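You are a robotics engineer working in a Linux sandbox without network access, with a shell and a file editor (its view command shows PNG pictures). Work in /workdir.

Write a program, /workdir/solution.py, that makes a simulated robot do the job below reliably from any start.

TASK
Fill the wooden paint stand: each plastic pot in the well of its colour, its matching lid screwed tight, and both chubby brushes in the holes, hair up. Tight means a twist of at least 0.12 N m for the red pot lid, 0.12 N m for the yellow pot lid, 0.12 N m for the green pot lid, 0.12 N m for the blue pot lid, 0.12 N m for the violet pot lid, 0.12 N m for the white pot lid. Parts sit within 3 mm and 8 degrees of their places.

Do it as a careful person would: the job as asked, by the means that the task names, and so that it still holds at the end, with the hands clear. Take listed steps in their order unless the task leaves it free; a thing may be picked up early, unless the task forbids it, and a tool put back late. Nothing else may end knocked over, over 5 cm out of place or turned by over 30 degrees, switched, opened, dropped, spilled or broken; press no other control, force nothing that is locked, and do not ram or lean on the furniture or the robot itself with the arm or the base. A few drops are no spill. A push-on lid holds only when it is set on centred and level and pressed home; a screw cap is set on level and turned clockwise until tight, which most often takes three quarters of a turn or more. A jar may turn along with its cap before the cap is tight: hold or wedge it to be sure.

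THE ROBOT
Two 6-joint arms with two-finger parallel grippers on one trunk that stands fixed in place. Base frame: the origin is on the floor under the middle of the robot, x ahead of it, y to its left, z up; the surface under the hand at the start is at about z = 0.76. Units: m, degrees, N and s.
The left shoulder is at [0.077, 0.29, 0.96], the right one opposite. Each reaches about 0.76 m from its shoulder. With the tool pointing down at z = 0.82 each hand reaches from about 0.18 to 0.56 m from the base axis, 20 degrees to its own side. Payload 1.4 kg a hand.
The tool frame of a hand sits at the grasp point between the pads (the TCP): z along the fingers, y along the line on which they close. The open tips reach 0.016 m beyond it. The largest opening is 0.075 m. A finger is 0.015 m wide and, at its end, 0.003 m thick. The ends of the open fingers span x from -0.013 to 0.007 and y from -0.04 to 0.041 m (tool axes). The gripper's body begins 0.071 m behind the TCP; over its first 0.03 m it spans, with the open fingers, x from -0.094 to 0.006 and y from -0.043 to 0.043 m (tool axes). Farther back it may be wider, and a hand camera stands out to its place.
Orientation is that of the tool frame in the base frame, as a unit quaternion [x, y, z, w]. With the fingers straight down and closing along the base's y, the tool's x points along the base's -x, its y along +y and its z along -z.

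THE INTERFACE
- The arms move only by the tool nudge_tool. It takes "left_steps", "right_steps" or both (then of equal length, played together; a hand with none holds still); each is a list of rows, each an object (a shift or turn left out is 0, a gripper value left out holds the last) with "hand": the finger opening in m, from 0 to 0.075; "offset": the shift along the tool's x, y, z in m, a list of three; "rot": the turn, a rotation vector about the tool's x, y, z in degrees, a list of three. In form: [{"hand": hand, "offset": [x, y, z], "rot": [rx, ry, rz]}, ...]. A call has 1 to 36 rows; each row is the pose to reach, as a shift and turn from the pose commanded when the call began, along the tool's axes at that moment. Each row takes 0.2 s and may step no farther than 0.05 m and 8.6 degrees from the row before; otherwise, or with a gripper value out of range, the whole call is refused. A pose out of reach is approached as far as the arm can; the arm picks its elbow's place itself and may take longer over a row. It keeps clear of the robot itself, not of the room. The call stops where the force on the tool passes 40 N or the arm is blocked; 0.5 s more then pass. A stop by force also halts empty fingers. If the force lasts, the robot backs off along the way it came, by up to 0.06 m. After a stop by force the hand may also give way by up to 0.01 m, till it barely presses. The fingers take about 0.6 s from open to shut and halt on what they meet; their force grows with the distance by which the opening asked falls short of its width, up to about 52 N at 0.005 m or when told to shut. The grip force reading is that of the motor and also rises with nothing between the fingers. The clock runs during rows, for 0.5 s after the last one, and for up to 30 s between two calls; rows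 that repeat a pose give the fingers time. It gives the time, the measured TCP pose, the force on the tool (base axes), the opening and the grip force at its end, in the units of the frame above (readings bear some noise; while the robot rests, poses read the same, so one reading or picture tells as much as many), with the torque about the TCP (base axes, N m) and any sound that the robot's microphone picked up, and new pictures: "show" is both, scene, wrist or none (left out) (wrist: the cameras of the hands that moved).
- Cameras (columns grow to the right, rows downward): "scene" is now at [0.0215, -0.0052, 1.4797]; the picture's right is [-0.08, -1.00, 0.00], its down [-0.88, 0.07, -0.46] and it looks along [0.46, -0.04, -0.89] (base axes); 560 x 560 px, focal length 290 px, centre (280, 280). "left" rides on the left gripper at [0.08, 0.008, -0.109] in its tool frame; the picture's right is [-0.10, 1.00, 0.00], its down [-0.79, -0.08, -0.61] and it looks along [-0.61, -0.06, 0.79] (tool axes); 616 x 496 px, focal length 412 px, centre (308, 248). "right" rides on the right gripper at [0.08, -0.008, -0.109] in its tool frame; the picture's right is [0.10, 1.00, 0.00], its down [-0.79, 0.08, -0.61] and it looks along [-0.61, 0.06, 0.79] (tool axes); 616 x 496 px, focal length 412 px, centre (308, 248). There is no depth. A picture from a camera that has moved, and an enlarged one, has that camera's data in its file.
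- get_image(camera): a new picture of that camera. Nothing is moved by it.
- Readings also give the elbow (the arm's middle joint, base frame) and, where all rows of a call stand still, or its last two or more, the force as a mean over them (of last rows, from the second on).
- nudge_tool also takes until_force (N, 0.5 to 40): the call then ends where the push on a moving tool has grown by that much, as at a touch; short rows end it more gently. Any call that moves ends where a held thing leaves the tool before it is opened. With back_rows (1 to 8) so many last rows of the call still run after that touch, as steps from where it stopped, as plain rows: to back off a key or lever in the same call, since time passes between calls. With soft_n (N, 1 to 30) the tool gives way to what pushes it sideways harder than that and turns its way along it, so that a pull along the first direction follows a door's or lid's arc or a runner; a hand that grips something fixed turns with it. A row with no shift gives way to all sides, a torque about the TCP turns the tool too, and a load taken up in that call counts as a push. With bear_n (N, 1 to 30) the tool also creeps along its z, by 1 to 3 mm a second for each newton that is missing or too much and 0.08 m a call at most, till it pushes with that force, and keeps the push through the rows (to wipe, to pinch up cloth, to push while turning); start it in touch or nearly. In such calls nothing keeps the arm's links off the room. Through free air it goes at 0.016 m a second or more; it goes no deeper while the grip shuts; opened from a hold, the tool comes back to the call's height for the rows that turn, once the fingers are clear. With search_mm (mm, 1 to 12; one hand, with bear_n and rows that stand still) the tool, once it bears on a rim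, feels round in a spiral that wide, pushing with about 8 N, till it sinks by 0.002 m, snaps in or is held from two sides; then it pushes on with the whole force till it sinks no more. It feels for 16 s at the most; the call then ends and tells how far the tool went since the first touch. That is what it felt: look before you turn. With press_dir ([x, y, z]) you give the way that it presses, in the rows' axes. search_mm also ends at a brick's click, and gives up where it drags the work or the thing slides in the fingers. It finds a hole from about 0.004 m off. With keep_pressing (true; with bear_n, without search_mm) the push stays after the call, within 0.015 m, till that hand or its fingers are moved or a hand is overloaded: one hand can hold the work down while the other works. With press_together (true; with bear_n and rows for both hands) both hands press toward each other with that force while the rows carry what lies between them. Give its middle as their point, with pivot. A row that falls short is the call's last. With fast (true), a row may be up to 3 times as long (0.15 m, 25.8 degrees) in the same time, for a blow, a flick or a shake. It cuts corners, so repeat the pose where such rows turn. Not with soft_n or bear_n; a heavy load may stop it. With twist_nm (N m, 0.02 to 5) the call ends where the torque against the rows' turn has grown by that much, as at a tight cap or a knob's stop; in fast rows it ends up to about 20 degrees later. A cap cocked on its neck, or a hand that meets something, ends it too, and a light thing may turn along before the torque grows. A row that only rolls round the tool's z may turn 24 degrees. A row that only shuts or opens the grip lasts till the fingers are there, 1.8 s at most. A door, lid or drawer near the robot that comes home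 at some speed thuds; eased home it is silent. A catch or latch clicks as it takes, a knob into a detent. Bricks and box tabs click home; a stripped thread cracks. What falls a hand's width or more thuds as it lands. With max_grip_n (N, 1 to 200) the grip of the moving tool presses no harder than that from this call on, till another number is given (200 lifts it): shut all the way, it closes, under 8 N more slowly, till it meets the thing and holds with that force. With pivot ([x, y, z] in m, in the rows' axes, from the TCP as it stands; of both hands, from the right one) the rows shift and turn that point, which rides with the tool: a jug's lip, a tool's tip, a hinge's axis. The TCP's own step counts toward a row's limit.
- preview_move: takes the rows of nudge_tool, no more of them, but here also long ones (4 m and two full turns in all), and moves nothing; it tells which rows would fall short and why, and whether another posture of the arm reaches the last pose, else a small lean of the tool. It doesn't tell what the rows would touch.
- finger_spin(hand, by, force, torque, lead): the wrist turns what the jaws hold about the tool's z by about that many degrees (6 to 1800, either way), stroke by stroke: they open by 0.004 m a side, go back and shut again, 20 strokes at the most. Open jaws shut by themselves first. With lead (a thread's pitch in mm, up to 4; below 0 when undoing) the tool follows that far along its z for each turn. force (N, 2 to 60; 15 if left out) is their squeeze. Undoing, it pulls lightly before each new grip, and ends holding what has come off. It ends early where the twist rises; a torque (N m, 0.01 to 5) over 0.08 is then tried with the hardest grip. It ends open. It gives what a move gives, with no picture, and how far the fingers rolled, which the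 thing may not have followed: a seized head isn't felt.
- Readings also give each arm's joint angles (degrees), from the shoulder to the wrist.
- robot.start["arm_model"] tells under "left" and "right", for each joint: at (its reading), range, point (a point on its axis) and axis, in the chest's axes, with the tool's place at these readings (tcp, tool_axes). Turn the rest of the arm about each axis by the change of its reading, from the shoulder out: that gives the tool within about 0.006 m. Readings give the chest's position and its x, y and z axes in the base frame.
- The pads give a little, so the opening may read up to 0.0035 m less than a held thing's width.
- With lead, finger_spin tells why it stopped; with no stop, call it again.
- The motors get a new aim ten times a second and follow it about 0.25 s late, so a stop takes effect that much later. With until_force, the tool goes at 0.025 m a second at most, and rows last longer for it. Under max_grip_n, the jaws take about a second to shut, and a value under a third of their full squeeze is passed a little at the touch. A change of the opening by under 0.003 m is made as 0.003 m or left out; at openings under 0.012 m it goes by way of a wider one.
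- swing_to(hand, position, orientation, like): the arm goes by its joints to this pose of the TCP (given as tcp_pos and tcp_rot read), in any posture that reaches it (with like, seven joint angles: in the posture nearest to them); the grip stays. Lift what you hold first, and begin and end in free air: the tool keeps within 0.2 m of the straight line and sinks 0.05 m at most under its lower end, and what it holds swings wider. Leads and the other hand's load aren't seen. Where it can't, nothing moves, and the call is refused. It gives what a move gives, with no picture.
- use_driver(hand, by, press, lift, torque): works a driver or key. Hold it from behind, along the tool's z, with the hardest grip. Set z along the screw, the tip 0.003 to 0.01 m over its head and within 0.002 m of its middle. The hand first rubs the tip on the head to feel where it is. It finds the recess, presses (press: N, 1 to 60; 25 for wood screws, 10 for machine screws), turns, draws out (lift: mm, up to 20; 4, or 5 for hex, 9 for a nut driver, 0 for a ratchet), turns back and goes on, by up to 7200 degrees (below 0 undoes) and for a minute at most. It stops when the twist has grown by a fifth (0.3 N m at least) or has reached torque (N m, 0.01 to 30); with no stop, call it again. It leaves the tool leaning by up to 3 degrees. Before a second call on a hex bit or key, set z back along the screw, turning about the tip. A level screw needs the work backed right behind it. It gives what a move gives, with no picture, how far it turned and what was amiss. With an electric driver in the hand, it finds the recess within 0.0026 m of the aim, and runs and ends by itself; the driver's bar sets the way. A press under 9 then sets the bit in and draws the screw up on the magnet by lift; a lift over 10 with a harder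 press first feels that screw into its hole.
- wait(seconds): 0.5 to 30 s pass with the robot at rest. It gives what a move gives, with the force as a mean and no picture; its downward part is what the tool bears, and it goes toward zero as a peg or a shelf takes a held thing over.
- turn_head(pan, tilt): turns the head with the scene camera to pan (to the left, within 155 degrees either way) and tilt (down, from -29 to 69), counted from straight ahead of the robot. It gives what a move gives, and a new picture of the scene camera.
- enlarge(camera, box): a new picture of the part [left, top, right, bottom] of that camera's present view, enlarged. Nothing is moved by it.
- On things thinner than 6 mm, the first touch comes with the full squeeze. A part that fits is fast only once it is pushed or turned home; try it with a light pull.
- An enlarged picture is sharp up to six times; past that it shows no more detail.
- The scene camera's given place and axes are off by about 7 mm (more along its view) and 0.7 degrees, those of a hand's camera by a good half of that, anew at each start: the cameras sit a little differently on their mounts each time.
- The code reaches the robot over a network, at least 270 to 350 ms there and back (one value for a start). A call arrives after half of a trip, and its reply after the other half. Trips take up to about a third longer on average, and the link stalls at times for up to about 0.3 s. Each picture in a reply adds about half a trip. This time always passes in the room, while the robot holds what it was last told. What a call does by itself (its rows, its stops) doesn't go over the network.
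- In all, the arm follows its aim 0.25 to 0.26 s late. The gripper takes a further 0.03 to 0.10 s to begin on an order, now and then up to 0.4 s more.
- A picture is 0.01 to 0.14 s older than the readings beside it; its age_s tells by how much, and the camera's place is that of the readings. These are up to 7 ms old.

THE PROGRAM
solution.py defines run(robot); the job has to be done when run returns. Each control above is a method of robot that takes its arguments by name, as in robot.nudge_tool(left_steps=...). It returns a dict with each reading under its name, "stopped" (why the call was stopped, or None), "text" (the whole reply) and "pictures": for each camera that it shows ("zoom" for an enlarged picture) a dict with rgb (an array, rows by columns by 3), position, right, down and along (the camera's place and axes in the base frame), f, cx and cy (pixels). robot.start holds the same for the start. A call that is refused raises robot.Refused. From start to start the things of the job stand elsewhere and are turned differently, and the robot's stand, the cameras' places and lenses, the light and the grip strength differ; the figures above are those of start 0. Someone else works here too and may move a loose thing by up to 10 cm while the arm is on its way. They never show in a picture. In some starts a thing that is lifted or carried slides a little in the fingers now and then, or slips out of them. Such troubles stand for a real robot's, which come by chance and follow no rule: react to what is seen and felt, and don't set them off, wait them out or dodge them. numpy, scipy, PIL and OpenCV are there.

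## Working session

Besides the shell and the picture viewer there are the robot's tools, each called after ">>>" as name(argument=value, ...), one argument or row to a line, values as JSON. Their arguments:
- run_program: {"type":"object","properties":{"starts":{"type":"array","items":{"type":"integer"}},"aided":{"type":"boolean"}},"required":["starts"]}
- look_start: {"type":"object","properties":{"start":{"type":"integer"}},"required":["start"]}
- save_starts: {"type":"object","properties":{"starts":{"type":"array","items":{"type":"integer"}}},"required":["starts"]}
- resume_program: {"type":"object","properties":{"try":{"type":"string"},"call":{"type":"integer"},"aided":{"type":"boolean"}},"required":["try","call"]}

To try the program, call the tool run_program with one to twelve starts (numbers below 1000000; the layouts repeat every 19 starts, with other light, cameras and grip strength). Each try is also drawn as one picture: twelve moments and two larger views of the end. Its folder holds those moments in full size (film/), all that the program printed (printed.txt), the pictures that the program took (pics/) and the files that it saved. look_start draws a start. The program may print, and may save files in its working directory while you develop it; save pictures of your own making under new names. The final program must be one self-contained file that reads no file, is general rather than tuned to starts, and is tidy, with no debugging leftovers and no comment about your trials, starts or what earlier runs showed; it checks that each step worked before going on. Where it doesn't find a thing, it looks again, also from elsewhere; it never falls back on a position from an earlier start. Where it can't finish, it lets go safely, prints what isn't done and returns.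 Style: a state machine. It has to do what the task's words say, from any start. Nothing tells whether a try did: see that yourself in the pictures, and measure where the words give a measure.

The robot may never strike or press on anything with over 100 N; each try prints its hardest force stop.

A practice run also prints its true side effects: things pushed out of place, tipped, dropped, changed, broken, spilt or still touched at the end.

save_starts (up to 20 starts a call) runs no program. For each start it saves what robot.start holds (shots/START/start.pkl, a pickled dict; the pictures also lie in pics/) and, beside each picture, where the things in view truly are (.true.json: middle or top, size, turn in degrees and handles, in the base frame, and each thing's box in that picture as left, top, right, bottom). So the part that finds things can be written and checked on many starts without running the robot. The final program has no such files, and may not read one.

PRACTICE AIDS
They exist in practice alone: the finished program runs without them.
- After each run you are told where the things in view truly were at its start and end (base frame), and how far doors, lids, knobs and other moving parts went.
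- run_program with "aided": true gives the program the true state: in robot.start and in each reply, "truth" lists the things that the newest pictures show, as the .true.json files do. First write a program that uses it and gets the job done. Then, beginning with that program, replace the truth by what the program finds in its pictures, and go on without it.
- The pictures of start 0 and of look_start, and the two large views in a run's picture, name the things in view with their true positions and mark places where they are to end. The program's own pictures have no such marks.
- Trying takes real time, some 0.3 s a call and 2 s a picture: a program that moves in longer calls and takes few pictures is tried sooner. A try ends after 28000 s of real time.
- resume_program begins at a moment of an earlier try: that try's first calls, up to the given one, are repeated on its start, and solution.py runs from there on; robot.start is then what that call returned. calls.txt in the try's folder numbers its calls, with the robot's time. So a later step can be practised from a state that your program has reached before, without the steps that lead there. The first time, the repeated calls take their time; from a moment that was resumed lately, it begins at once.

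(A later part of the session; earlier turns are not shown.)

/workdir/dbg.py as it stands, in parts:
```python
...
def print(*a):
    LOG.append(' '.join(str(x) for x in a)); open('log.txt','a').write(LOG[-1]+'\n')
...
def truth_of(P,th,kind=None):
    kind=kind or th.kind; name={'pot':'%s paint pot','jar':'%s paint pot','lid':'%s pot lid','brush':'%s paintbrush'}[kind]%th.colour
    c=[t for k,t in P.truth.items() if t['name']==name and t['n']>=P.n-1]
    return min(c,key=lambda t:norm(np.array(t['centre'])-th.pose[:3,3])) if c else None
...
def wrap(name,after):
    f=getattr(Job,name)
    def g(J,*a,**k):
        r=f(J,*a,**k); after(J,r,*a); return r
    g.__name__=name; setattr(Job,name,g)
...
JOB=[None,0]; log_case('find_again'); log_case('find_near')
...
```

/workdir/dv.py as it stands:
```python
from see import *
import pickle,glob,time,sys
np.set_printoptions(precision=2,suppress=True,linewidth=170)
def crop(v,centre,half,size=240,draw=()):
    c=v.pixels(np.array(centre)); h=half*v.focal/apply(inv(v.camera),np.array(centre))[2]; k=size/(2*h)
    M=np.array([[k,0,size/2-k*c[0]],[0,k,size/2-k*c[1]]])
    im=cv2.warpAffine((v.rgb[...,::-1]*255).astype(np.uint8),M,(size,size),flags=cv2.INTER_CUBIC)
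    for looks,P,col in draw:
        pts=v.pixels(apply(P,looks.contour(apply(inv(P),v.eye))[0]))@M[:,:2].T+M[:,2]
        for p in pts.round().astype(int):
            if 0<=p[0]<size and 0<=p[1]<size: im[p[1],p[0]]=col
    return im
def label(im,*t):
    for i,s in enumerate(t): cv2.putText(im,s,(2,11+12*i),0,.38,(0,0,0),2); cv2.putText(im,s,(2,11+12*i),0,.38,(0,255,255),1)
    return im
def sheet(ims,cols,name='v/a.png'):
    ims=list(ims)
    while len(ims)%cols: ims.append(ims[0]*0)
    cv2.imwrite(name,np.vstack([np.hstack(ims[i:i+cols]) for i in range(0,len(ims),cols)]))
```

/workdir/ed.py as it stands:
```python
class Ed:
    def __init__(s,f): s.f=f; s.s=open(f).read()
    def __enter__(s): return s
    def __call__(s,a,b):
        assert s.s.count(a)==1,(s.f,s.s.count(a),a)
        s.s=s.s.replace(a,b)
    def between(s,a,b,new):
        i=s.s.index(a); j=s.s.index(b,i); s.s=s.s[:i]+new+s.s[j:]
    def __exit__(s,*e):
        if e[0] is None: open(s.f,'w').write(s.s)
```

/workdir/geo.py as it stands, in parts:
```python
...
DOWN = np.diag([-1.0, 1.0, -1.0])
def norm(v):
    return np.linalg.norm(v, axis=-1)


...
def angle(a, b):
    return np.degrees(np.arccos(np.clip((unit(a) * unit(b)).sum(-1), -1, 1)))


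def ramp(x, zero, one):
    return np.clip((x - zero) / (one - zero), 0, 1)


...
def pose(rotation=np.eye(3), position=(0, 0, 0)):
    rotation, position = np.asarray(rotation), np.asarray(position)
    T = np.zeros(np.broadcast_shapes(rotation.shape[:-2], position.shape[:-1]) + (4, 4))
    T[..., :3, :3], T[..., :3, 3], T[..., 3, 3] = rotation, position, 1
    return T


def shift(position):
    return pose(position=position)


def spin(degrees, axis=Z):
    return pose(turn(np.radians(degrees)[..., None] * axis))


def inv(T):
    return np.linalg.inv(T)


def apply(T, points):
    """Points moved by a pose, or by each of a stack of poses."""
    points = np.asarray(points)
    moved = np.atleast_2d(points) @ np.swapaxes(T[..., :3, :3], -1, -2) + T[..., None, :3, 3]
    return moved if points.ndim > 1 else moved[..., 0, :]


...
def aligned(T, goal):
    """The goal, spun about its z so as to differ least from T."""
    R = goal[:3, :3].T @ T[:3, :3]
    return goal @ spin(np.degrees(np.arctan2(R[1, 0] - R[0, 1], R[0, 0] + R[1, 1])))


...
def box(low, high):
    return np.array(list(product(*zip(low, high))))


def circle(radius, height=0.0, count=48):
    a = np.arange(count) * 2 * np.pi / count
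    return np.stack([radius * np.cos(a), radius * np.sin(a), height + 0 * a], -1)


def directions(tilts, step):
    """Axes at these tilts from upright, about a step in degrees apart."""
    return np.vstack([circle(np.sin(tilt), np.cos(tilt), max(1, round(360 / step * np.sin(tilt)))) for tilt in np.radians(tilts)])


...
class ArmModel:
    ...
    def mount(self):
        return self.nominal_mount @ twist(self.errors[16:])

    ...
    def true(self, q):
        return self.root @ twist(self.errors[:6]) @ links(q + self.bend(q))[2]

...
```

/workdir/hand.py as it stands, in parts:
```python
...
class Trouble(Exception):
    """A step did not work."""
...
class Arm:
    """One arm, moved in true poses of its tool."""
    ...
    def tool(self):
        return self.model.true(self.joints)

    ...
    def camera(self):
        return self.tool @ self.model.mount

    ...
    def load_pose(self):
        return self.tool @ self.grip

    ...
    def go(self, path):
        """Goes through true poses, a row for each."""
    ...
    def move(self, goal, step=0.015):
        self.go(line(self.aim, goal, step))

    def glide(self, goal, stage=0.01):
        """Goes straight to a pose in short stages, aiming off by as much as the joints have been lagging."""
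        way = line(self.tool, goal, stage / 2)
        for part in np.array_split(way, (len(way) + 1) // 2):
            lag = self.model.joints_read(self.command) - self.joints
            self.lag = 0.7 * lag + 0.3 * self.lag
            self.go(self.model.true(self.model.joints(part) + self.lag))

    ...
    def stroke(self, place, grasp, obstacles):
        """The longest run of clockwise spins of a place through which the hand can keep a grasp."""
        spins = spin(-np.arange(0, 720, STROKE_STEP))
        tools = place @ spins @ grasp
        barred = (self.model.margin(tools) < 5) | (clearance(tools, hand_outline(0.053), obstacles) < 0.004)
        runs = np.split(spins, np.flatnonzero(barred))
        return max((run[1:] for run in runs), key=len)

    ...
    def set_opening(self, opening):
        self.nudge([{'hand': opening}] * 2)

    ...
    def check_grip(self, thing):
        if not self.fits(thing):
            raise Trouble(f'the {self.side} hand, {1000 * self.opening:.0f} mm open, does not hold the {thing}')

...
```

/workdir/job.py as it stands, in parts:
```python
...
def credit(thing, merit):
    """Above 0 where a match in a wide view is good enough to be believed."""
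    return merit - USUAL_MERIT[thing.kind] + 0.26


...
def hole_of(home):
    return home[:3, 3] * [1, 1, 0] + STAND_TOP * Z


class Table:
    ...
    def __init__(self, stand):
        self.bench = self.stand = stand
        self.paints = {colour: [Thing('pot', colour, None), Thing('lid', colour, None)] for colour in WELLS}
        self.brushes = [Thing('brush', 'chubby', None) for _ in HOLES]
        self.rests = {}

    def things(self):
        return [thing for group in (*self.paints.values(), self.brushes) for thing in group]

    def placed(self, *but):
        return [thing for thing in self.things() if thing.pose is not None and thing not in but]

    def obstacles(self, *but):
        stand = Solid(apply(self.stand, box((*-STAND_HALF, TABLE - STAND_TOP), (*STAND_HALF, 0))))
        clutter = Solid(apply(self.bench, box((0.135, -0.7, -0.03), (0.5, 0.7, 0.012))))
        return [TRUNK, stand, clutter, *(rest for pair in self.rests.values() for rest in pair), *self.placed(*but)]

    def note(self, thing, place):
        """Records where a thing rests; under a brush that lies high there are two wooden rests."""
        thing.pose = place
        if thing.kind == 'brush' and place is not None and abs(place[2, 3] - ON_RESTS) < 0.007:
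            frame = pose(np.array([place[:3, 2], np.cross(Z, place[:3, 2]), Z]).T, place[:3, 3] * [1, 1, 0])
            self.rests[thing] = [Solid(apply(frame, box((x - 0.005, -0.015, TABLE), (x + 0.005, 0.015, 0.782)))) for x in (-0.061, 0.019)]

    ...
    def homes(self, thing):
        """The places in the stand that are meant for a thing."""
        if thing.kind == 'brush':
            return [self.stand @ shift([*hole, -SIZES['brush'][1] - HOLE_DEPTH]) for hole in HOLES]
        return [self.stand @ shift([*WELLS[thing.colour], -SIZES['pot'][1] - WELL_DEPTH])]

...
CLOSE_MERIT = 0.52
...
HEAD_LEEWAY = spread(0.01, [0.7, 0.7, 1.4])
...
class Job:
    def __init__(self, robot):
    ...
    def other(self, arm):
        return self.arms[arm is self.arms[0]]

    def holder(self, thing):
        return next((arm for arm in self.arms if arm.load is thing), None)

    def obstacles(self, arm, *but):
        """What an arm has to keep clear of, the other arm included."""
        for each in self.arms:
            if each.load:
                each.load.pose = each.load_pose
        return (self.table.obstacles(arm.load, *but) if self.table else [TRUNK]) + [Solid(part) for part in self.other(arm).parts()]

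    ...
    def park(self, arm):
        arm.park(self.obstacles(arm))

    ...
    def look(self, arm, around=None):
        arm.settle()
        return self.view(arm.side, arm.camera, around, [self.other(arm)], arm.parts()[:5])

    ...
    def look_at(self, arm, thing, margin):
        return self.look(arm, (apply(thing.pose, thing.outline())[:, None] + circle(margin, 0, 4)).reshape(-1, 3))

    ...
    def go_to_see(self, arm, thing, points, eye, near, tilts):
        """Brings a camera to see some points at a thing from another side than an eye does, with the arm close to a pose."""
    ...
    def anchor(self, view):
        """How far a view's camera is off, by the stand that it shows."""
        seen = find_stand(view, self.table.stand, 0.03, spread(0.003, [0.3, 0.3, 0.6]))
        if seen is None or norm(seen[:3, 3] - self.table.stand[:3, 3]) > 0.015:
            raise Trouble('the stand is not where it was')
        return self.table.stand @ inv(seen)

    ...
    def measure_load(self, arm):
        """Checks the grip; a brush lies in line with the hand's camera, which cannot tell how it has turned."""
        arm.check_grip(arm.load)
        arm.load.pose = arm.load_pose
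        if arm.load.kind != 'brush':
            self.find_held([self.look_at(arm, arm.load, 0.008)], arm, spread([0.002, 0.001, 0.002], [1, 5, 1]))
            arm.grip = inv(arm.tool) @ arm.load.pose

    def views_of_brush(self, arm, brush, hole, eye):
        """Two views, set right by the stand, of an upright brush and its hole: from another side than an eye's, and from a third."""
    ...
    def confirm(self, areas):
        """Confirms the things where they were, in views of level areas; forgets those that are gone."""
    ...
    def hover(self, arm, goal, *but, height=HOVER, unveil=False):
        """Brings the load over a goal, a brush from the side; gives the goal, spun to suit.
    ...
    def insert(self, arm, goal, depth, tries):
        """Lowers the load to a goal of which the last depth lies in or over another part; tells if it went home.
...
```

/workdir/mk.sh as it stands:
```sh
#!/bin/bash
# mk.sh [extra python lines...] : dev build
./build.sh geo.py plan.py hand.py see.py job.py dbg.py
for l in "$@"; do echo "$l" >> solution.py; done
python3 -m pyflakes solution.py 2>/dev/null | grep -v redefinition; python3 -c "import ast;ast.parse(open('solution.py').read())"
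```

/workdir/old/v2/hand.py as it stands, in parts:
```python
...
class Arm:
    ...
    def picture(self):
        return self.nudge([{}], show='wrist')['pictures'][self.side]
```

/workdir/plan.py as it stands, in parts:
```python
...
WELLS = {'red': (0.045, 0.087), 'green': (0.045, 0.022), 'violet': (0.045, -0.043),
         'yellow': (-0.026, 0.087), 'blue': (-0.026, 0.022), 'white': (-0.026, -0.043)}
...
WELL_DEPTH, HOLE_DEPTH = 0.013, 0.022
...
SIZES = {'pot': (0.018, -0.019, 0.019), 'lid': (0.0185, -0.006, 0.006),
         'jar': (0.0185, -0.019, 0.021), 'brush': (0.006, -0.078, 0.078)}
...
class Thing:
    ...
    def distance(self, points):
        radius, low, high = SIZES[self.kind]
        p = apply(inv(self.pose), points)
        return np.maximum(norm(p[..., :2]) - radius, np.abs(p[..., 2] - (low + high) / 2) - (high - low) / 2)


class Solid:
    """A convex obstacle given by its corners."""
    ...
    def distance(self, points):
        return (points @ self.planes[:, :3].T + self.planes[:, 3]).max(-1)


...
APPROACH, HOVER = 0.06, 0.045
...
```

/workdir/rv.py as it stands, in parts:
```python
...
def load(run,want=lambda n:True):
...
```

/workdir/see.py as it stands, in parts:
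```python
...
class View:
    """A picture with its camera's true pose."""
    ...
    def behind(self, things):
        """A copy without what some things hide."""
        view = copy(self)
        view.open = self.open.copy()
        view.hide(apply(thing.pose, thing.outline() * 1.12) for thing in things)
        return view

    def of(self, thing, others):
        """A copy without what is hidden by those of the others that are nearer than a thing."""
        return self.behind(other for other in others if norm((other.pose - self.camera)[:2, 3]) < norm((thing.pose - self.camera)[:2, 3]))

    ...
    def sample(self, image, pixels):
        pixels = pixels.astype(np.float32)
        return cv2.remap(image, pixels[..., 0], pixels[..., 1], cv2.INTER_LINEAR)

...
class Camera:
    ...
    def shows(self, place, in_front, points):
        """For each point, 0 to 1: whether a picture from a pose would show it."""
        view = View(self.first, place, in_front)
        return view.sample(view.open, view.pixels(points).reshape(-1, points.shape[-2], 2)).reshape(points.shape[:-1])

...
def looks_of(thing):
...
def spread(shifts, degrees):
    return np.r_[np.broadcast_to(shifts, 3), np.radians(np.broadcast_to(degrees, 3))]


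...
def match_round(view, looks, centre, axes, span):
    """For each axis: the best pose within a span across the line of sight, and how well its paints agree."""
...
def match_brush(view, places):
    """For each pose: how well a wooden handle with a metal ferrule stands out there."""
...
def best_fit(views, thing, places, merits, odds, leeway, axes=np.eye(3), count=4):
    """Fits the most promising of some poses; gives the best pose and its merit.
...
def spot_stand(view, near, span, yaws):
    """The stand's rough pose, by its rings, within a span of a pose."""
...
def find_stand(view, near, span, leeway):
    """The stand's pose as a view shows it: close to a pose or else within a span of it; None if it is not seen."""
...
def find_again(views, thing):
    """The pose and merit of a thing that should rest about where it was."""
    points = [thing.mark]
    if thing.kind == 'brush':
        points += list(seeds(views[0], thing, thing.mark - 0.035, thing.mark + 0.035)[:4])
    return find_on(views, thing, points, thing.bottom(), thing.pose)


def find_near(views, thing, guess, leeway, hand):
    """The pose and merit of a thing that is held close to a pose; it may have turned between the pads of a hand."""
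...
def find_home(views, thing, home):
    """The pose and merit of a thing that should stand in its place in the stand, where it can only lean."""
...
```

```bash
cd /workdir && mkdir -p old/v6 && cp geo.py plan.py hand.py see.py job.py dbg.py old/v6/ && cat > e1.py <<'E'
from ed import Ed
with Ed('hand.py') as e:
    e('''    def travel(self, goal, obstacles, must=False):
        """Goes to a pose by the lowest way that clears the obstacles, or by the best one if it must."""
''','''    def way_to(self, goal, obstacles, must=False):
        """The lowest way to a pose that clears the obstacles; else None or, if it must be, the best one."""
''')
    e('''        if gap < min(0, ends[0], max(ends[1], -0.002)) - 0.004 and not must:
            raise Trouble(f'the {self.side} arm finds no free way')
        self.go(path)
''','''        return path if must or gap > min(0, ends[0], max(ends[1], -0.002)) - 0.004 else None

    def travel(self, path):
        if path is None:
            raise Trouble(f'the {self.side} arm finds no free way')
        self.go(path)
''')
    e("self.travel(self.model.true(self.rest), obstacles, True)","self.travel(self.way_to(self.model.true(self.rest), obstacles, True))")
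with Ed('see.py') as e:
    e('''(265, 15, 25)}
''','''(265, 15, 25)}
WOOD = np.array([0.725, 0.61, 0.433])
''')
    e('''    def __init__(self, picture, camera, in_front=()):
        self.rgb = picture['rgb'].astype(np.float32) / 255
''','''    def __init__(self, picture, camera, in_front=(), gains=1):
        self.rgb = picture['rgb'] * np.float32(gains / 255)
''')
    e('''robot.start['pictures'][name]

''','''robot.start['pictures'][name]
        self.gains = np.ones(3)

    def balance(self, view, stand):
        """Takes out the colour cast that a view shows on the stand's wood, unless that is no wood at all."""
        pixels = view.pixels(apply(stand, np.vstack([circle(0.03) + [*well, 0] for well in WELLS.values()])))
        gains = self.gains * WOOD / (np.median(view.sample(view.rgb, pixels[None])[0], 0) + 1e-3)
        if gains.max() < min(1.6 * gains.min(), 2):
            self.gains = gains

''')
    e("['pictures'][self.name], place, in_front)","['pictures'][self.name], place, in_front, self.gains)")
    e("['pictures']['zoom'], place, in_front)","['pictures']['zoom'], place, in_front, self.gains)")
    e.between('def find_near(','def find_home(','''def find_near(views, thing, guess, leeway, hand):
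    """The pose and merit of a thing that is held close to a pose; it may have turned between the pads of a hand."""
    axes, pads = hand[:3, :3], hand @ shift(0.01 * Z)
    gripped = apply(inv(guess), pads[:3, 3]) * Z

    def turned(degrees):
        return pads @ spin(degrees, Y) @ inv(pads) @ guess

    def odds(places):
        change = angle(places[..., :3, 2], guess[:3, 2])
        return -0.12 * ramp(change, 0, 24) - 0.05 * ramp(change, 24, 70) - 4 * norm(apply(places, gripped) - apply(guess, gripped))

    if thing.kind == 'brush':
        slides = np.array([a * axes[:, 1] + b * np.cross(axes[:, 1], guess[:3, 2]) + c * guess[:3, 2] for a, b, c in product(
            np.linspace(-1, 1, 5) * leeway[1], np.linspace(-0.005, 0.005, 5), np.linspace(-0.016, 0.016, 9))])
        places = (shift(slides)[:, None] @ turned(np.arange(-60, 61, 1.5))).reshape(-1, 4, 4)
        merits = np.mean([match_brush(view, places) for view in views], 0)
    else:
        fans = turned(np.arange(-75, 76, 3.0).reshape(3, -1))
        places, merits = map(np.concatenate, zip(*(match_round(views[0], looks_of(thing), fan[:, :3, 3].mean(0), fan[:, :3, 2], 0.01)
                                                   for fan in fans)))
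    return best_fit(views, thing, np.r_[[guess], places], np.r_[2, merits], odds, leeway, axes)


''')
with Ed('job.py') as e:
    e('''        clutter = Solid(apply(self.bench, box((0.135, -0.7, -0.03), (0.5, 0.7, 0.012))))
''','''        farthest = max([0.09] + [apply(inv(self.bench), thing.pose[:3, 3])[0] for thing in self.placed()])
        clutter = Solid(apply(self.bench, box((farthest + 0.045, -0.7, -0.03), (0.7, 0.7, 0.012))))
''')
    e('''    def obstacles(self, *but):
        stand''','''    def obstacles(self, *but):
        """The trunk, the stand, whatever lies beyond the things of the job, the brushes' rests and those things."""
        stand''')
    e('''        self.troubles, self.barren = Counter(), []
''','''        self.troubles, self.barren, self.widths = Counter(), [], {'pot': [], 'lid': []}
''')
    e("arm.travel(goal, self.obstacles(arm))","arm.travel(arm.way_to(goal, self.obstacles(arm)))")
    e('''            if free.any():
                return self.travel(arm, tools[first + free.argmax()])
''','''            for tool in tools[first:first + 60][free][:6]:
                path = arm.way_to(tool, self.obstacles(arm))
                if path is not None:
                    return arm.travel(path)
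''')
    e.between('    def find_resting(','    def measure_load(','''    def missed(self, thing):
        """Forgets a thing that a close look does not show, unless it is felt in a hand; gives the trouble."""
        if not self.holder(thing):
            self.barren.append(Thing(thing.kind, thing.colour, thing.pose))
            thing.pose = None
        return Trouble(f'the {thing} is not seen where it should be')

    def find_resting(self, views, thing):
        """Updates where a thing rests, if close views show it; tells whether they do."""
        place, merit = find_again(views, thing)
        if merit > CLOSE_MERIT:
            stands = thing.kind != 'brush' and angle(place[:3, 2], Z) < 7
            self.table.note(thing, aligned(thing.pose, shift(place[:3, 3]) if stands else place))
        return merit > CLOSE_MERIT

    def find_held(self, views, holder, leeway):
        """Updates where a thing is in a hand, if close views show it; tells whether they do."""
        thing = holder.load
        holder.check_grip(thing)
        place, merit = find_near(views, thing, holder.load_pose, leeway, holder.tool)
        if merit > HELD_MERIT:
            thing.pose = aligned(holder.load_pose, place)
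        return merit > HELD_MERIT

''')
    e('''            self.find_held([self.look_at(arm, arm.load, 0.008)], arm, spread([0.002, 0.001, 0.002], [1, 5, 1]))
''','''            if not self.find_held([self.look_at(arm, arm.load, 0.01)], arm, spread([0.002, 0.001, 0.002], [1, 5, 1])):
                raise self.missed(arm.load)
''')
    e("CLOSE_MERIT = 0.52","CLOSE_MERIT, HELD_MERIT = 0.52, 0.35")
    e.between('''        points, views = np.r_[apply(brush.pose''','    def confirm(','''        stand_end = apply(self.table.stand, box((-0.06, -0.115, 0.002), (0.06, -0.08, 0.002))[::2])
        points, views = np.r_[apply(brush.pose, np.linspace(-0.05, 0.03, 6)[:, None] * Z), hole + circle(0.025, 0.002, 4), stand_end], []
        for _ in range(4):
            self.go_to_see(arm, brush, points, eye, arm.tool, (35, 45, 55, 65))
            view = self.look(arm, hole + box((-0.07, -0.07, -0.01), (0.07, 0.07, 0.13)))
            error, eye = self.anchor(view.behind([*self.done, brush])), view.eye
            if error is not None:
                view.camera = error @ view.camera
                views.append(view.of(brush, self.done))
            if len(views) == 2:
                self.park(arm)
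                return views
        raise Trouble('the stand is not where it was')

''')
    e('''        """How far a view's camera is off, by the stand that it shows."""''','''        """How far a view's camera is off, by the stand that it shows; None if that is not where it should be."""''')
    e('''        if seen is None or norm(seen[:3, 3] - self.table.stand[:3, 3]) > 0.015:
            raise Trouble('the stand is not where it was')
        return self.table.stand @ inv(seen)
''','''        if seen is not None and norm(seen[:3, 3] - self.table.stand[:3, 3]) < 0.015:
            return self.table.stand @ inv(seen)
''')
    e('''            goal = inv(self.anchor(self.look(arm).behind([jar, *self.done]))) @ home
            if self.insert(arm, goal, WELL_DEPTH, 7):
''','''            error = self.anchor(self.look(arm).behind([jar, *self.done]))
            if error is None:
                raise Trouble('the stand is not where it was')
            if self.insert(arm, inv(error) @ home, WELL_DEPTH, 7):
''')
    e('''                    doubt = sum(str(other) == str(thing) and other.distance(seed) < 0.02 for other in self.barren)
                    found.append((credit(thing, merit) - 0.12 * doubt, thing))
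''','''                    if credit(thing, merit) > 0:
                        doubt = sum(str(other) == str(thing) and other.distance(thing.pose[:3, 3]) < 0.02 for other in self.barren)
                        found.append((credit(thing, merit) - 0.12 * doubt, thing))
''')
    e.between('''        grasp, back, views = inv(thing.pose) @ tool''','''        arm.glide(thing.pose @ grasp @ shift(-0.035''','''        grasp, back = inv(thing.pose) @ tool, shift(-APPROACH * Z)

        def turned():
            return angle((thing.pose @ grasp)[:3, :3].T, tool[:3, :3].T).max()

        arm.set_opening(thing.opening)
        spine = np.linspace(*SIZES[thing.kind][1:], 8)[1:-1, None] * Z
        points = apply(thing.pose, spine) + thing.radius * directions([0, 90, 180], 90)
        self.go_to_see(arm, thing, points, apply(tool @ back, arm.model.mount[:3, 3]), tool @ back, tilts)
        aside = [view for view in [self.look_at(arm, thing, 0.025)] if find([view])]
        if turned() > 25:
            return False
        self.travel(arm, thing.pose @ grasp @ back)
        if not find([self.look_at(arm, thing, 0.012 if aside else 0.025), *aside]):
            raise self.missed(thing)
        if turned() > 12:
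            return False
''')
    e('''            arm.move(shift(0.04 * Z) @ arm.aim, 0.008)
            self.measure_load(arm)
''','''            self.feel_end(arm)
            arm.move(shift(0.04 * Z) @ arm.aim, 0.008)
            self.measure_load(arm)

    def feel_end(self, arm):
        """The ends of the white jar look alike, but a lid is wider than a pot."""
        thing = arm.load
        if thing.kind in self.widths:
            self.widths[thing.kind].append(arm.opening)
        elif thing.colour == 'white':
            by_lid = arm.opening > np.mean([np.median(widths) for widths in self.widths.values()])
            if by_lid != (apply(inv(arm.grip), 0.009 * Z)[2] > 0.004):
                arm.grip = arm.grip @ pose(DOWN, sum(SIZES['jar'][1:]) * Z)
''')
    e('''            raise Trouble(f'the {thing} has turned in''','''            giver.grip = inv(giver.tool) @ thing.pose
            raise Trouble(f'the {thing} has turned in''')
    e('''        seen = find_stand(view, spot_stand(view, middle, 0.3, range(-30, 31, 6)), 0.03, HEAD_LEEWAY)
''','''        rough = spot_stand(view, middle, 0.3, range(-30, 31, 6))
        self.cameras['scene'].balance(view, rough)
        seen = find_stand(view, rough, 0.03, HEAD_LEEWAY)
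''')
    e('''            seen = find_stand(view, spot_stand(view, stand, 0.05, range(-9, 10, 3)), 0.05, spread(0.01, [5, 5, 10]))
''','''            rough = spot_stand(view, stand, 0.05, range(-9, 10, 3))
            self.cameras[arm.side].balance(view, rough)
            seen = find_stand(view, rough, 0.05, spread(0.01, [5, 5, 10]))
''')
    e('''            self.find_resting([view], pot)
''','''            if not self.find_resting([view], pot):
                raise self.missed(pot)
''')
    e('''spread([0.01, 0.01, 0.002], 3), arm.tool)''','''spread([0.01, 0.01, 0.002], 3), lid.pose @ stroke[0] @ grasp)''')
    e('''            self.find_held(self.views_of_brush(self.other(arm), brush, hole_of(home), arm.camera[:3, 3]), arm, spread(0.003, 3))
''','''            if not self.find_held(self.views_of_brush(self.other(arm), brush, hole_of(home), arm.camera[:3, 3]), arm, spread(0.003, 3)):
                raise self.missed(brush)
''')
    e('''        if self.task in self.table.brushes:
            return self.plant_brush
''','''        if self.task in self.table.brushes:
            planted = any(norm(self.task.pose - home).max() < 1e-6 for home in self.table.homes(self.task))
            return self.inspect_brush if planted else self.plant_brush
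''')
with Ed('dbg.py') as e:
    e("wrap('find_resting',lambda J,r,views,th:print('  #%d rest'%J.robot.n,th,len(views),","wrap('find_resting',lambda J,r,views,th:print('  #%d rest'%J.robot.n,th,len(views),'' if r else 'WEAK',")
    e("h.side,h.load,len(views),'moved'","h.side,h.load,len(views),'' if r else 'WEAK','moved'")
    e("wrap('anchor',lambda J,r,v:print('  #%d anchor'%J.robot.n,(apply","wrap('anchor',lambda J,r,v:print('  #%d anchor FAILED'%J.robot.n) if r is None else print('  #%d anchor'%J.robot.n,(apply")
    e("firsts={k:c.first for k,c in J.cameras.items()},","firsts={k:c.first for k,c in J.cameras.items()},gains={k:c.gains for k,c in J.cameras.items()},widths=J.widths,")
    e("    J.calibrated={a for","    J.widths=D.get('widths',{'pot':[.0345],'lid':[.0356]})\n    for k,g in D.get('gains',{}).items(): J.cameras[k].gains=g\n    J.calibrated={a for")
    e("(v.rgb[...,::-1]*255).round().astype(np.uint8)","(v.rgb[...,::-1]*255).round().clip(0,255).astype(np.uint8)")
E
python3 e1.py && ./mk.sh && grep -n "cases.pkl" t*.py | head; cat t27.py | head -40
```

```text
exec(open('off.py').read())
import time
for run,n in (('036_start7',1740),('036_start11',1102),('036_start5',1476),('036_start0',1902)):
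    J=state(run,n); arm=next(a for a in J.arms if a.load)
    def hover(arm,goal,*b,**k): raise KeyError(goal)
    J.hover=hover; t=time.time()
    try: J.put_aside()
    except KeyError as g: print(run,arm.load,g.args[0][:3,3]*1e3,g.args[0][:3,2],time.time()-t)
    except Trouble as t: print(t)
```

```bash
cd /workdir && cat > t33.py <<'E'
from rv import *
import sys
for run in sys.argv[1:]:
    C=[c for c in pickle.load(open(f'runs/{run}/cases.pkl','rb')) if c[0]=='find_near']
    R=pickle.load(open(f'runs/{run}/views.pkl','rb')); t0=time.time(); k=0
    for name,ns,cams,th,a,r,t in C:
        if th[0]=='lid' and a[1][0]==.01: continue
        vs=[]
        for n,cam in zip(ns,cams):
            _,f,c,op,im,fits=R[n]; v=View(dict(rgb=cv2.imdecode(im,1)[...,::-1],f=f,cx=c[0]+.5,cy=c[1]+.5),cam); v.open=(cv2.imdecode(op,0)>0).astype(np.float32); vs.append(v)
        p,m=find_near(vs,Thing(*th),*a); k+=1
        if p is None or r[0] is None: print(run,ns,'none',m,r[1]); continue
        d,g=norm(p[:3,3]-r[0][:3,3])*1e3,angle(p[:3,2],r[0][:3,2])
        if d>2.5 or g>3.5 or m<.55: print(run[9:],ns,th[:2],'diff %.1f mm %.1f deg  merit %.2f -> %.2f'%(d,g,r[1],m),'turned %.0f -> %.0f'%(angle(r[0][:3,2],a[0][:3,2]),angle(p[:3,2],a[0][:3,2])),'tilt %.0f -> %.0f'%(angle(r[0][:3,2],Z),angle(p[:3,2],Z)),t and ('true %d err %.1f -> %.1f'%(t[1],norm(r[0][:3,3]-t[0])*1e3,norm(p[:3,3]-t[0])*1e3)),flush=True)
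    print(run,k,'cases %.2f s each'%((time.time()-t0)/max(k,1)),flush=True)
E
(OMP_NUM_THREADS=1 python3 t33.py 037_start{12,1,3,4,6,8} > a.txt 2>&1 &  OMP_NUM_THREADS=1 python3 t33.py 037_start{9,10,11,15,16} > b.txt 2>&1; wait); cat a.txt b.txt
```

```text
12 [582] ('jar', 'violet') diff 4.4 mm 21.4 deg  merit 0.86 -> 0.75 turned 22 -> 1 tilt 21 -> 1 true 1 err 6.8 -> 2.9
12 [1298] ('jar', 'white') diff 0.1 mm 0.5 deg  merit 0.55 -> 0.54 turned 3 -> 4 tilt 87 -> 87 true 44 err 26.2 -> 26.2
12 [1301, 1298] ('jar', 'white') diff 10.2 mm 63.4 deg  merit 0.31 -> 0.58 turned 4 -> 67 tilt 87 -> 46 true 44 err 9.1 -> 4.3
12 [1312] ('jar', 'white') diff 14.9 mm 50.2 deg  merit 0.46 -> 0.61 turned 0 -> 50 tilt 0 -> 50 true 67 err 17.3 -> 5.0
12 [1448] ('jar', 'white') diff 0.0 mm 0.0 deg  merit 0.41 -> 0.41 turned 0 -> 0 tilt 89 -> 89 true 91 err 4.7 -> 4.8
037_start12 90 cases 0.25 s each
1 [1086] ('jar', 'white') diff 1.3 mm 5.1 deg  merit 0.65 -> 0.67 turned 2 -> 4 tilt 88 -> 88 true 89 err 1.5 -> 1.7
037_start1 61 cases 0.41 s each
3 [423] ('jar', 'green') diff 2.3 mm 5.3 deg  merit 0.70 -> 0.63 turned 1 -> 5 tilt 89 -> 93 true 89 err 2.7 -> 4.5
037_start3 55 cases 0.33 s each
037_start4 73 cases 0.36 s each
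037_start6 75 cases 0.42 s each
037_start8 57 cases 0.36 s each
9 [171] ('jar', 'red') diff 4.7 mm 14.1 deg  merit 0.68 -> 0.78 turned 14 -> 1 tilt 96 -> 89 true 89 err 3.8 -> 3.6
9 [672] ('jar', 'yellow') diff 0.0 mm 0.2 deg  merit 0.54 -> 0.54 turned 5 -> 5 tilt 95 -> 95 true 90 err 3.2 -> 3.2
037_start9 51 cases 0.25 s each
10 [185] ('jar', 'red') diff 1.6 mm 5.4 deg  merit 0.75 -> 0.68 turned 1 -> 4 tilt 90 -> 89 true 90 err 3.8 -> 4.7
10 [1196] ('brush', 'chubby') diff 4.1 mm 0.9 deg  merit 0.66 -> 0.72 turned 1 -> 0 tilt 60 -> 60 true 60 err 2.6 -> 2.5
037_start10 67 cases 0.36 s each
11 [403, 400] ('jar', 'green') diff 0.7 mm 6.2 deg  merit 0.69 -> 0.65 turned 1 -> 5 tilt 90 -> 92 true 90 err 2.0 -> 1.8
037_start11 59 cases 0.37 s each
15 [245, 242] ('jar', 'green') diff 0.1 mm 0.0 deg  merit 0.52 -> 0.52 turned 1 -> 1 tilt 90 -> 90 true 90 err 5.3 -> 5.3
15 [1136] ('jar', 'red') diff 4.9 mm 22.0 deg  merit 0.62 -> 0.61 turned 12 -> 10 tilt 91 -> 87 true 89 err 3.9 -> 4.5
037_start15 65 cases 0.36 s each
037_start16 71 cases 0.40 s each
```

```bash
cd /workdir && cat > x6.py <<'E'
_press=Arm.press
def tell(arm,what):
    P=JOB[0].robot; P.get_image(camera=arm.side); th=arm.load; th.pose=arm.load_pose; t=truth_of(P,th); h=JOB[0].table.homes(th)[0]
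    print('only',what,'believed',(arm.load_pose-h)[:3,3]*1e3,'true',t and (t['centre']+JOB[0].off-h[:3,3])*1e3,'tilt %.1f'%angle(arm.load_pose[:3,2],Z),t and t['tilt'],'lag',(arm.aim-arm.tool)[:3,3]*1e3,'F',np.array(arm.readings[arm.side+'_force']))
def press(arm,d):
    tell(arm,'before'); _press(arm,d); tell(arm,'after ')
Arm.press=press
STOP=lambda J,n:n in('seat_jar','recover')
RESUME='/workdir/runs/037_start6/state_0711*.pkl'
E
./mk.sh "$(cat x6.py)"
```

```text
(no output)
```

>>> resume_program(
  try="037_start6",
  call=711,
  aided=true,
)

```text
start 6: the program ran to its end; ended at 1513 s after 146 calls; force stops 0; side effects: pot green is still touched; lid green is still touched; picture: runs/041_start6/film.png
truly, at the start (base frame, m): red paint pot middle [0.579, 0.264, 0.787], turned -115.0 degrees; yellow paint pot middle [0.639, 0.386, 0.783], turned -98.0 degrees; green paint pot middle [0.468, 0.186, 0.787], turned 127.0 degrees; blue paint pot middle [0.58, 0.19, 0.787], turned -88.0 degrees; violet paint pot middle [0.477, 0.272, 0.787], turned 28.0 degrees; white paint pot middle [0.471, 0.334, 0.787], turned 176.0 degrees; chubby paintbrush middle [0.538, 0.123, 0.784], turned -90.0 degrees; chubby paintbrush middle [0.496, -0.234, 0.784], turned -85.0 degrees; red pot lid middle [0.449, -0.325, 0.774], turned -72.0 degrees; yellow pot lid middle [0.502, -0.432, 0.774], turned -66.0 degrees; green pot lid middle [0.525, -0.323, 0.774], turned 159.0 degrees; blue pot lid middle [0.601, -0.286, 0.771], turned -40.0 degrees; violet pot lid middle [0.435, -0.487, 0.772], turned 81.0 degrees; white pot lid middle [0.611, -0.406, 0.772], turned 65.0 degrees; lid board middle [0.506, -0.345, 0.771], turned -85.0 degrees;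 paint pot board middle [0.538, 0.236, 0.771], turned -90.0 degrees
truly, at the end (base frame, m): red paint pot middle [0.61, 0.037, 0.794], turned -99.0 degrees; yellow paint pot middle [0.639, 0.386, 0.783], turned -98.0 degrees; green paint pot middle [0.608, -0.028, 0.829], turned -29.0 degrees; blue paint pot middle [0.58, 0.19, 0.787], turned -88.0 degrees; violet paint pot middle [0.477, 0.272, 0.787], turned 28.0 degrees; white paint pot middle [0.471, 0.334, 0.787], turned 176.0 degrees; chubby paintbrush middle [0.538, 0.123, 0.784], turned -90.0 degrees; chubby paintbrush middle [0.496, -0.234, 0.784], turned -85.0 degrees; red pot lid middle [0.61, 0.037, 0.809], turned -166.0 degrees; green pot lid middle [0.607, -0.028, 0.844], turned 175.0 degrees; blue pot lid middle [0.601, -0.286, 0.771], turned -40.0 degrees; violet pot lid middle [0.435, -0.487, 0.772], turned 81.0 degrees; paint stand middle [0.565, -0.05, 0.774], turned -90.0 degrees; violet paint jar middle [0.755, -0.067, 0.779], turned -98.0 degrees; wide flat paintbrush middle [0.713, -0.169, 0.794], turned 64.0 degrees; mixing cup middle [0.732, -0.136, 0.775], turned -91.0 degrees
truly, parts that move: pen drawer slides from 0 (shut) to 320 (open) mm: 0 at the start, 0 to 0 on the way, 0 at the end; spare paint drawer slides from 0 (shut) to 320 (open) mm: 0 at the start, 0 to 0 on the way, 0 at the end
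only before believed [-1.4  1.1 21.1] true [ 0.  1. 21.] tilt 0.1 3 lag [0.8 0.5 0.5] F [1.5 0.3 0.2]
only after  believed [-0.1  1.6 12.4] true [ 1.  1. 13.] tilt 0.6 3 lag [ -0.3   0.  -10.7] F [-1.6 -1.7  3.1]
only before believed [ 2.6  0.3 19.7] true [ 2.  3. 18.] tilt 0.3 3 lag [ 0.4 -1.  -2.4] F [4.7 2.2 0.4]
only after  believed [ 9.   3.6 13.2] true [ 9.  6. 14.] tilt 2.2 5 lag [ -5.4  -4.  -15.7] F [-0.3 -0.4  2.2]
trouble: the green jar does not go into its well
END #857 t=1513 real=191 done 1 troubles 1
```

```bash
cd /workdir && cut -c1-175 runs/041_start6/log.txt; python3 rv.py 041_start6 712-718
```

```text
#711 seat_jar green t=1311 real=0
  #715 held right green jar 1  moved [ 0.  -0.   0.1] 0.5 deg m0.70 err [-0.6  0.6 -0.4] tilt 1/2
  #717 anchor [-0.1 -0.3 -0.5] [ 0.1  0.  -0.1]
only before believed [ 0.1  0.1 17.9] true [ 1.  1. 18.] tilt 0.2 3 lag [ 0.1  0.7 -2.3] F [-0.2 -0.2  0.2]
only after  believed [ 0.1  0.7 10.8] true [ 1. -0. 12.] tilt 0.2 3 lag [  0.1   0.2 -15.3] F [-2.9 -3.3  6.9]
only before believed [ 2.   1.8 22. ] true [ 3.  2. 22.] tilt 0.4 3 lag [ 0.3  1.  -1.5] F [ 0.1  0.3 -0.2]
only after  believed [ 7.9  4.5 13. ] true [ 9.  5. 14.] tilt 2.0 5 lag [ -5.1  -1.4 -12.3] F [-3.5 -1.5  2.3]
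only before believed [-1.5 -0.9 19.6] true [-1. -0. 20.] tilt 0.2 3 lag [ 1.6 -0.3  1.5] F [ 0.9  0.7 -0.4]
only after  believed [ 0.2 -0.7 11.2] true [ 0. -0. 12.] tilt 0.7 4 lag [  0.   -0.5 -10.1] F [ 1.  -0.8  4.3]
only before believed [-1.1  2.9 20.1] true [-1.  3. 20.] tilt 0.2 3 lag [1.3 0.7 0.2] F [ 1.1  1.1 -0.1]
only after  believed [ 6.3  5.7 13.7] true [ 7.  7. 14.] tilt 2.1 5 lag [ -5.4  -1.8 -13.1] F [2.9 1.7 2.6]
only before believed [ 1.3 -1.6 20.6] true [ 1.  1. 20.] tilt 0.3 3 lag [ 1.4 -0.5  2.8] F [ 1.7  1.5 -0.9]
only after  believed [ 1.8 -0.6 12.5] true [ 2.  1. 13.] tilt 0.7 4 lag [ 1.  -1.3 -9.2] F [-2.6 -1.   4.6]
only before believed [-1.9  1.2 21. ] true [-1.  1. 21.] tilt 0.2 3 lag [ 0.4  0.7 -0.2] F [-0.3 -0.1  0.3]
only after  believed [-0.3  1.3 11.6] true [ 1.  1. 12.] tilt 0.6 3 lag [ -1.    0.5 -10.7] F [-2.1 -2.   3.7]
only before believed [ 3.5 -0.5 22.7] true [ 3.  2. 23.] tilt 0.6 4 lag [0.9 0.2 1.6] F [ 1.1  0.  -0.1]
only after  believed [ 7.   1.1 12.9] true [ 7.  4. 14.] tilt 1.9 5 lag [-2.3 -1.3 -8.5] F [-2.3 -1.1  2.2]
  #797 INSERT right green jar False [-2.4 -1.1 25.6] tilt 0.9 grip [ 8.6  0.  22.6] lean -42/-0.0 w 35.6 beside [ 1.9 -0.6]
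  #800 held right green jar 1  moved [-0.  -0.  -0.2] 0.3 deg m0.67 err [-0.5  0.   0.8] tilt 1/2
  #802 anchor [-0.2 -0.4 -0.6] [-0. -0. -0.]
only before believed [-0.1 -0.4 16.8] true [ 0. -0. 17.] tilt 0.4 2 lag [ 0.7  0.7 -1.8] F [-4.4 -1.9  0.6]
only after  believed [ 0.9  0.  11.7] true [ 1.  1. 13.] tilt 0.2 3 lag [ -0.1   0.3 -16.7] F [-3.5 -2.5  5.6]
only before believed [ 1.6  1.5 20. ] true [ 3.  2. 20.] tilt 0.1 3 lag [ 1.5  1.1 -0.3] F [-1.4 -0.9  0.4]
only after  believed [ 8.9  5.4 13.4] true [10.  5. 14.] tilt 2.2 5 lag [ -5.2  -2.5 -13.4] F [-0.8 -0.9  1.8]
only before believed [-1.7 -1.3 16.8] true [-2. -0. 16.] tilt 0.2 2 lag [2.3 0.4 7.1] F [ 2.4  0.7 -0.9]
only after  believed [ 0.4  0.  11.8] true [ 1.  1. 12.] tilt 0.8 3 lag [ 0.5 -0.7 -7.8] F [-2.3 -2.1  3.5]
only before believed [ 0.2  2.3 19.4] true [ 1.  2. 19.] tilt 0.3 3 lag [ 0.   0.7 -1.2] F [-0.8  0.4  1. ]
only after  believed [ 6.5  5.4 13.4] true [ 8.  5. 14.] tilt 2.0 5 lag [ -5.7  -2.1 -14.9] F [-1.4 -0.9  3. ]
only before believed [ 0.5 -0.7 21.8] true [ 0.  2. 22.] tilt 0.2 3 lag [ 2.  -0.8  1.2] F [ 0.  -0.3 -0.5]
only after  believed [ 4.7  3.5 13.2] true [ 6.  4. 14.] tilt 1.8 5 lag [-1.6 -4.7 -9.9] F [1.2 0.3 2.6]
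only before believed [-1.4  1.1 21.1] true [ 0.  1. 21.] tilt 0.1 3 lag [0.8 0.5 0.5] F [1.5 0.3 0.2]
only after  believed [-0.1  1.6 12.4] true [ 1.  1. 13.] tilt 0.6 3 lag [ -0.3   0.  -10.7] F [-1.6 -1.7  3.1]
only before believed [ 2.6  0.3 19.7] true [ 2.  3. 18.] tilt 0.3 3 lag [ 0.4 -1.  -2.4] F [4.7 2.2 0.4]
only after  believed [ 9.   3.6 13.2] true [ 9.  6. 14.] tilt 2.2 5 lag [ -5.4  -4.  -15.7] F [-0.3 -0.4  2.2]
  #856 INSERT right green jar False [-3.5 -0.6 24.3] tilt 1.0 grip [ 8.6  0.  22.4] lean -41/-0.2 w 35.6 beside [ 1.9 -0.6]
trouble: the green jar does not go into its well
#857 recover green t=1513 real=191
not done: green
not done: violet
not done: yellow
not done: blue
not done: white
not done: chubby brush
not done: chubby brush
END #857 t=1513 real=191 done 1 troubles 1
```

View /workdir/v/a.png

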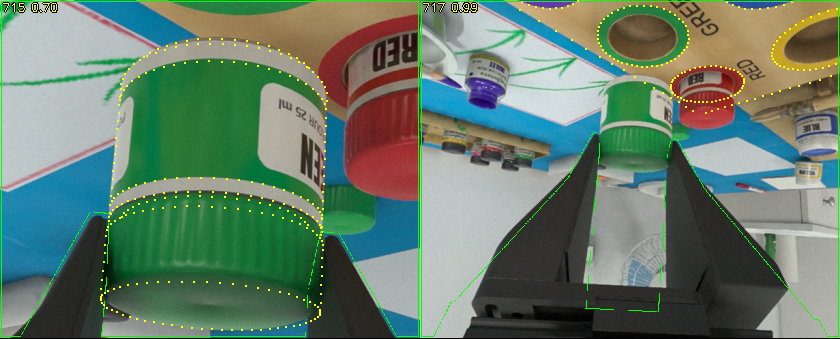

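```bash
cd /workdir && cat > e2.py <<'E'
from ed import Ed
with Ed('hand.py') as e:
    e('''    def way_to(self''','''    def rub(self, reach):
        """Aims to and fro in a level star."""
        star = np.sin(np.radians(np.arange(45, 361, 45)))[:, None] * circle(reach, 0, 6)[:3, None]
        self.go(shift(star.reshape(-1, 3)) @ self.aim)

    def way_to(self''')
with Ed('job.py') as e:
    e('''            if depth > 0.008 and arm.load_pose[2, 3] - goal[2, 3] < depth - 0.003:
                arm.press(depth - 0.006)
''','''            if depth > 0.008 and height() > depth - 0.003:
                arm.rub(0.004)
            if depth > 0.008 and height() < depth - 0.003:
                arm.press(depth - 0.006)
''')
    e('''            if arm.load_pose[2, 3] - goal[2, 3] < min(depth / 2, 0.005):''','''            if height() < min(depth / 2, 0.005):''')
    e('''        for beside in np.r_[[0 * Z]''','''
        def height():
            return arm.load_pose[2, 3] - goal[2, 3]

        for beside in np.r_[[0 * Z]''')
E
python3 e2.py; cat >> x6.py <<'E'
_rub=Arm.rub
def rub(arm,d):
    _rub(arm,d); tell(arm,'rubbed')
Arm.rub=rub
def trial(J):
    jar=J.table.paints[J.task][0]; arm=J.holder(jar); home=J.hover(arm,J.table.homes(jar)[0]); above=arm.aim
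    J.measure_load(arm); goal=inv(J.anchor(J.look(arm).behind([jar,*J.done])))@home
    for d in [(0,0),(1.5,0),(-1.5,0),(0,1.5),(0,-1.5),(3,0),(-3,0),(0,3),(0,-3)]:
        print('only offset',d); J.insert(arm,shift(np.r_[d,0]*1e-3)@goal,WELL_DEPTH,1); arm.move(above,.005)
    raise KeyError
PRE=trial
E
./mk.sh "$(cat x6.py)"
```

```text
(no output)
```

>>> resume_program(
  try="037_start6",
  call=711,
  aided=true,
)

```text
start 6: the program crashed; ended at 1541 s after 148 calls; force stops 0; side effects: pot green is still touched; lid green is still touched; picture: runs/042_start6/film.png
truly, at the start (base frame, m): red paint pot middle [0.579, 0.264, 0.787], turned -115.0 degrees; yellow paint pot middle [0.639, 0.386, 0.783], turned -98.0 degrees; green paint pot middle [0.468, 0.186, 0.787], turned 127.0 degrees; blue paint pot middle [0.58, 0.19, 0.787], turned -88.0 degrees; violet paint pot middle [0.477, 0.272, 0.787], turned 28.0 degrees; white paint pot middle [0.471, 0.334, 0.787], turned 176.0 degrees; chubby paintbrush middle [0.538, 0.123, 0.784], turned -90.0 degrees; chubby paintbrush middle [0.496, -0.234, 0.784], turned -85.0 degrees; red pot lid middle [0.449, -0.325, 0.774], turned -72.0 degrees; yellow pot lid middle [0.502, -0.432, 0.774], turned -66.0 degrees; green pot lid middle [0.525, -0.323, 0.774], turned 159.0 degrees; blue pot lid middle [0.601, -0.286, 0.771], turned -40.0 degrees; violet pot lid middle [0.435, -0.487, 0.772], turned 81.0 degrees; white pot lid middle [0.611, -0.406, 0.772], turned 65.0 degrees; lid board middle [0.506, -0.345, 0.771], turned -85.0 degrees; paint pot board middle [0.538, 0.236, 0.771], turned -90.0 degrees
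truly, at the end (base frame, m): red paint pot middle [0.61, 0.037, 0.794], turned -99.0 degrees; yellow paint pot middle [0.639, 0.386, 0.783], turned -98.0 degrees; green paint pot middle [0.608, -0.03, 0.831], turned -29.0 degrees; blue paint pot middle [0.58, 0.19, 0.787], turned -88.0 degrees; violet paint pot middle [0.477, 0.272, 0.787], turned 28.0 degrees; white paint pot middle [0.471, 0.334, 0.787], turned 176.0 degrees; chubby paintbrush middle [0.538, 0.123, 0.784], turned -90.0 degrees; chubby paintbrush middle [0.496, -0.234, 0.784], turned -85.0 degrees; red pot lid middle [0.61, 0.037, 0.809], turned -166.0 degrees; green pot lid middle [0.608, -0.03, 0.846], turned 175.0 degrees; blue pot lid middle [0.601, -0.286, 0.771], turned -40.0 degrees; violet pot lid middle [0.435, -0.487, 0.772], turned 81.0 degrees; paint stand middle [0.565, -0.05, 0.774], turned -90.0 degrees; violet paint jar middle [0.755, -0.067, 0.779], turned -98.0 degrees; wide flat paintbrush middle [0.713, -0.169, 0.794], turned 64.0 degrees; mixing cup middle [0.732, -0.136, 0.775], turned -91.0 degrees
Traceback (most recent call last):
  File "solution.py", line 1904, in run
    if PRE: state=PRE(J) or state
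                  ~~~^^^
  File "solution.py", line 1966, in trial
    raise KeyError
KeyError
```

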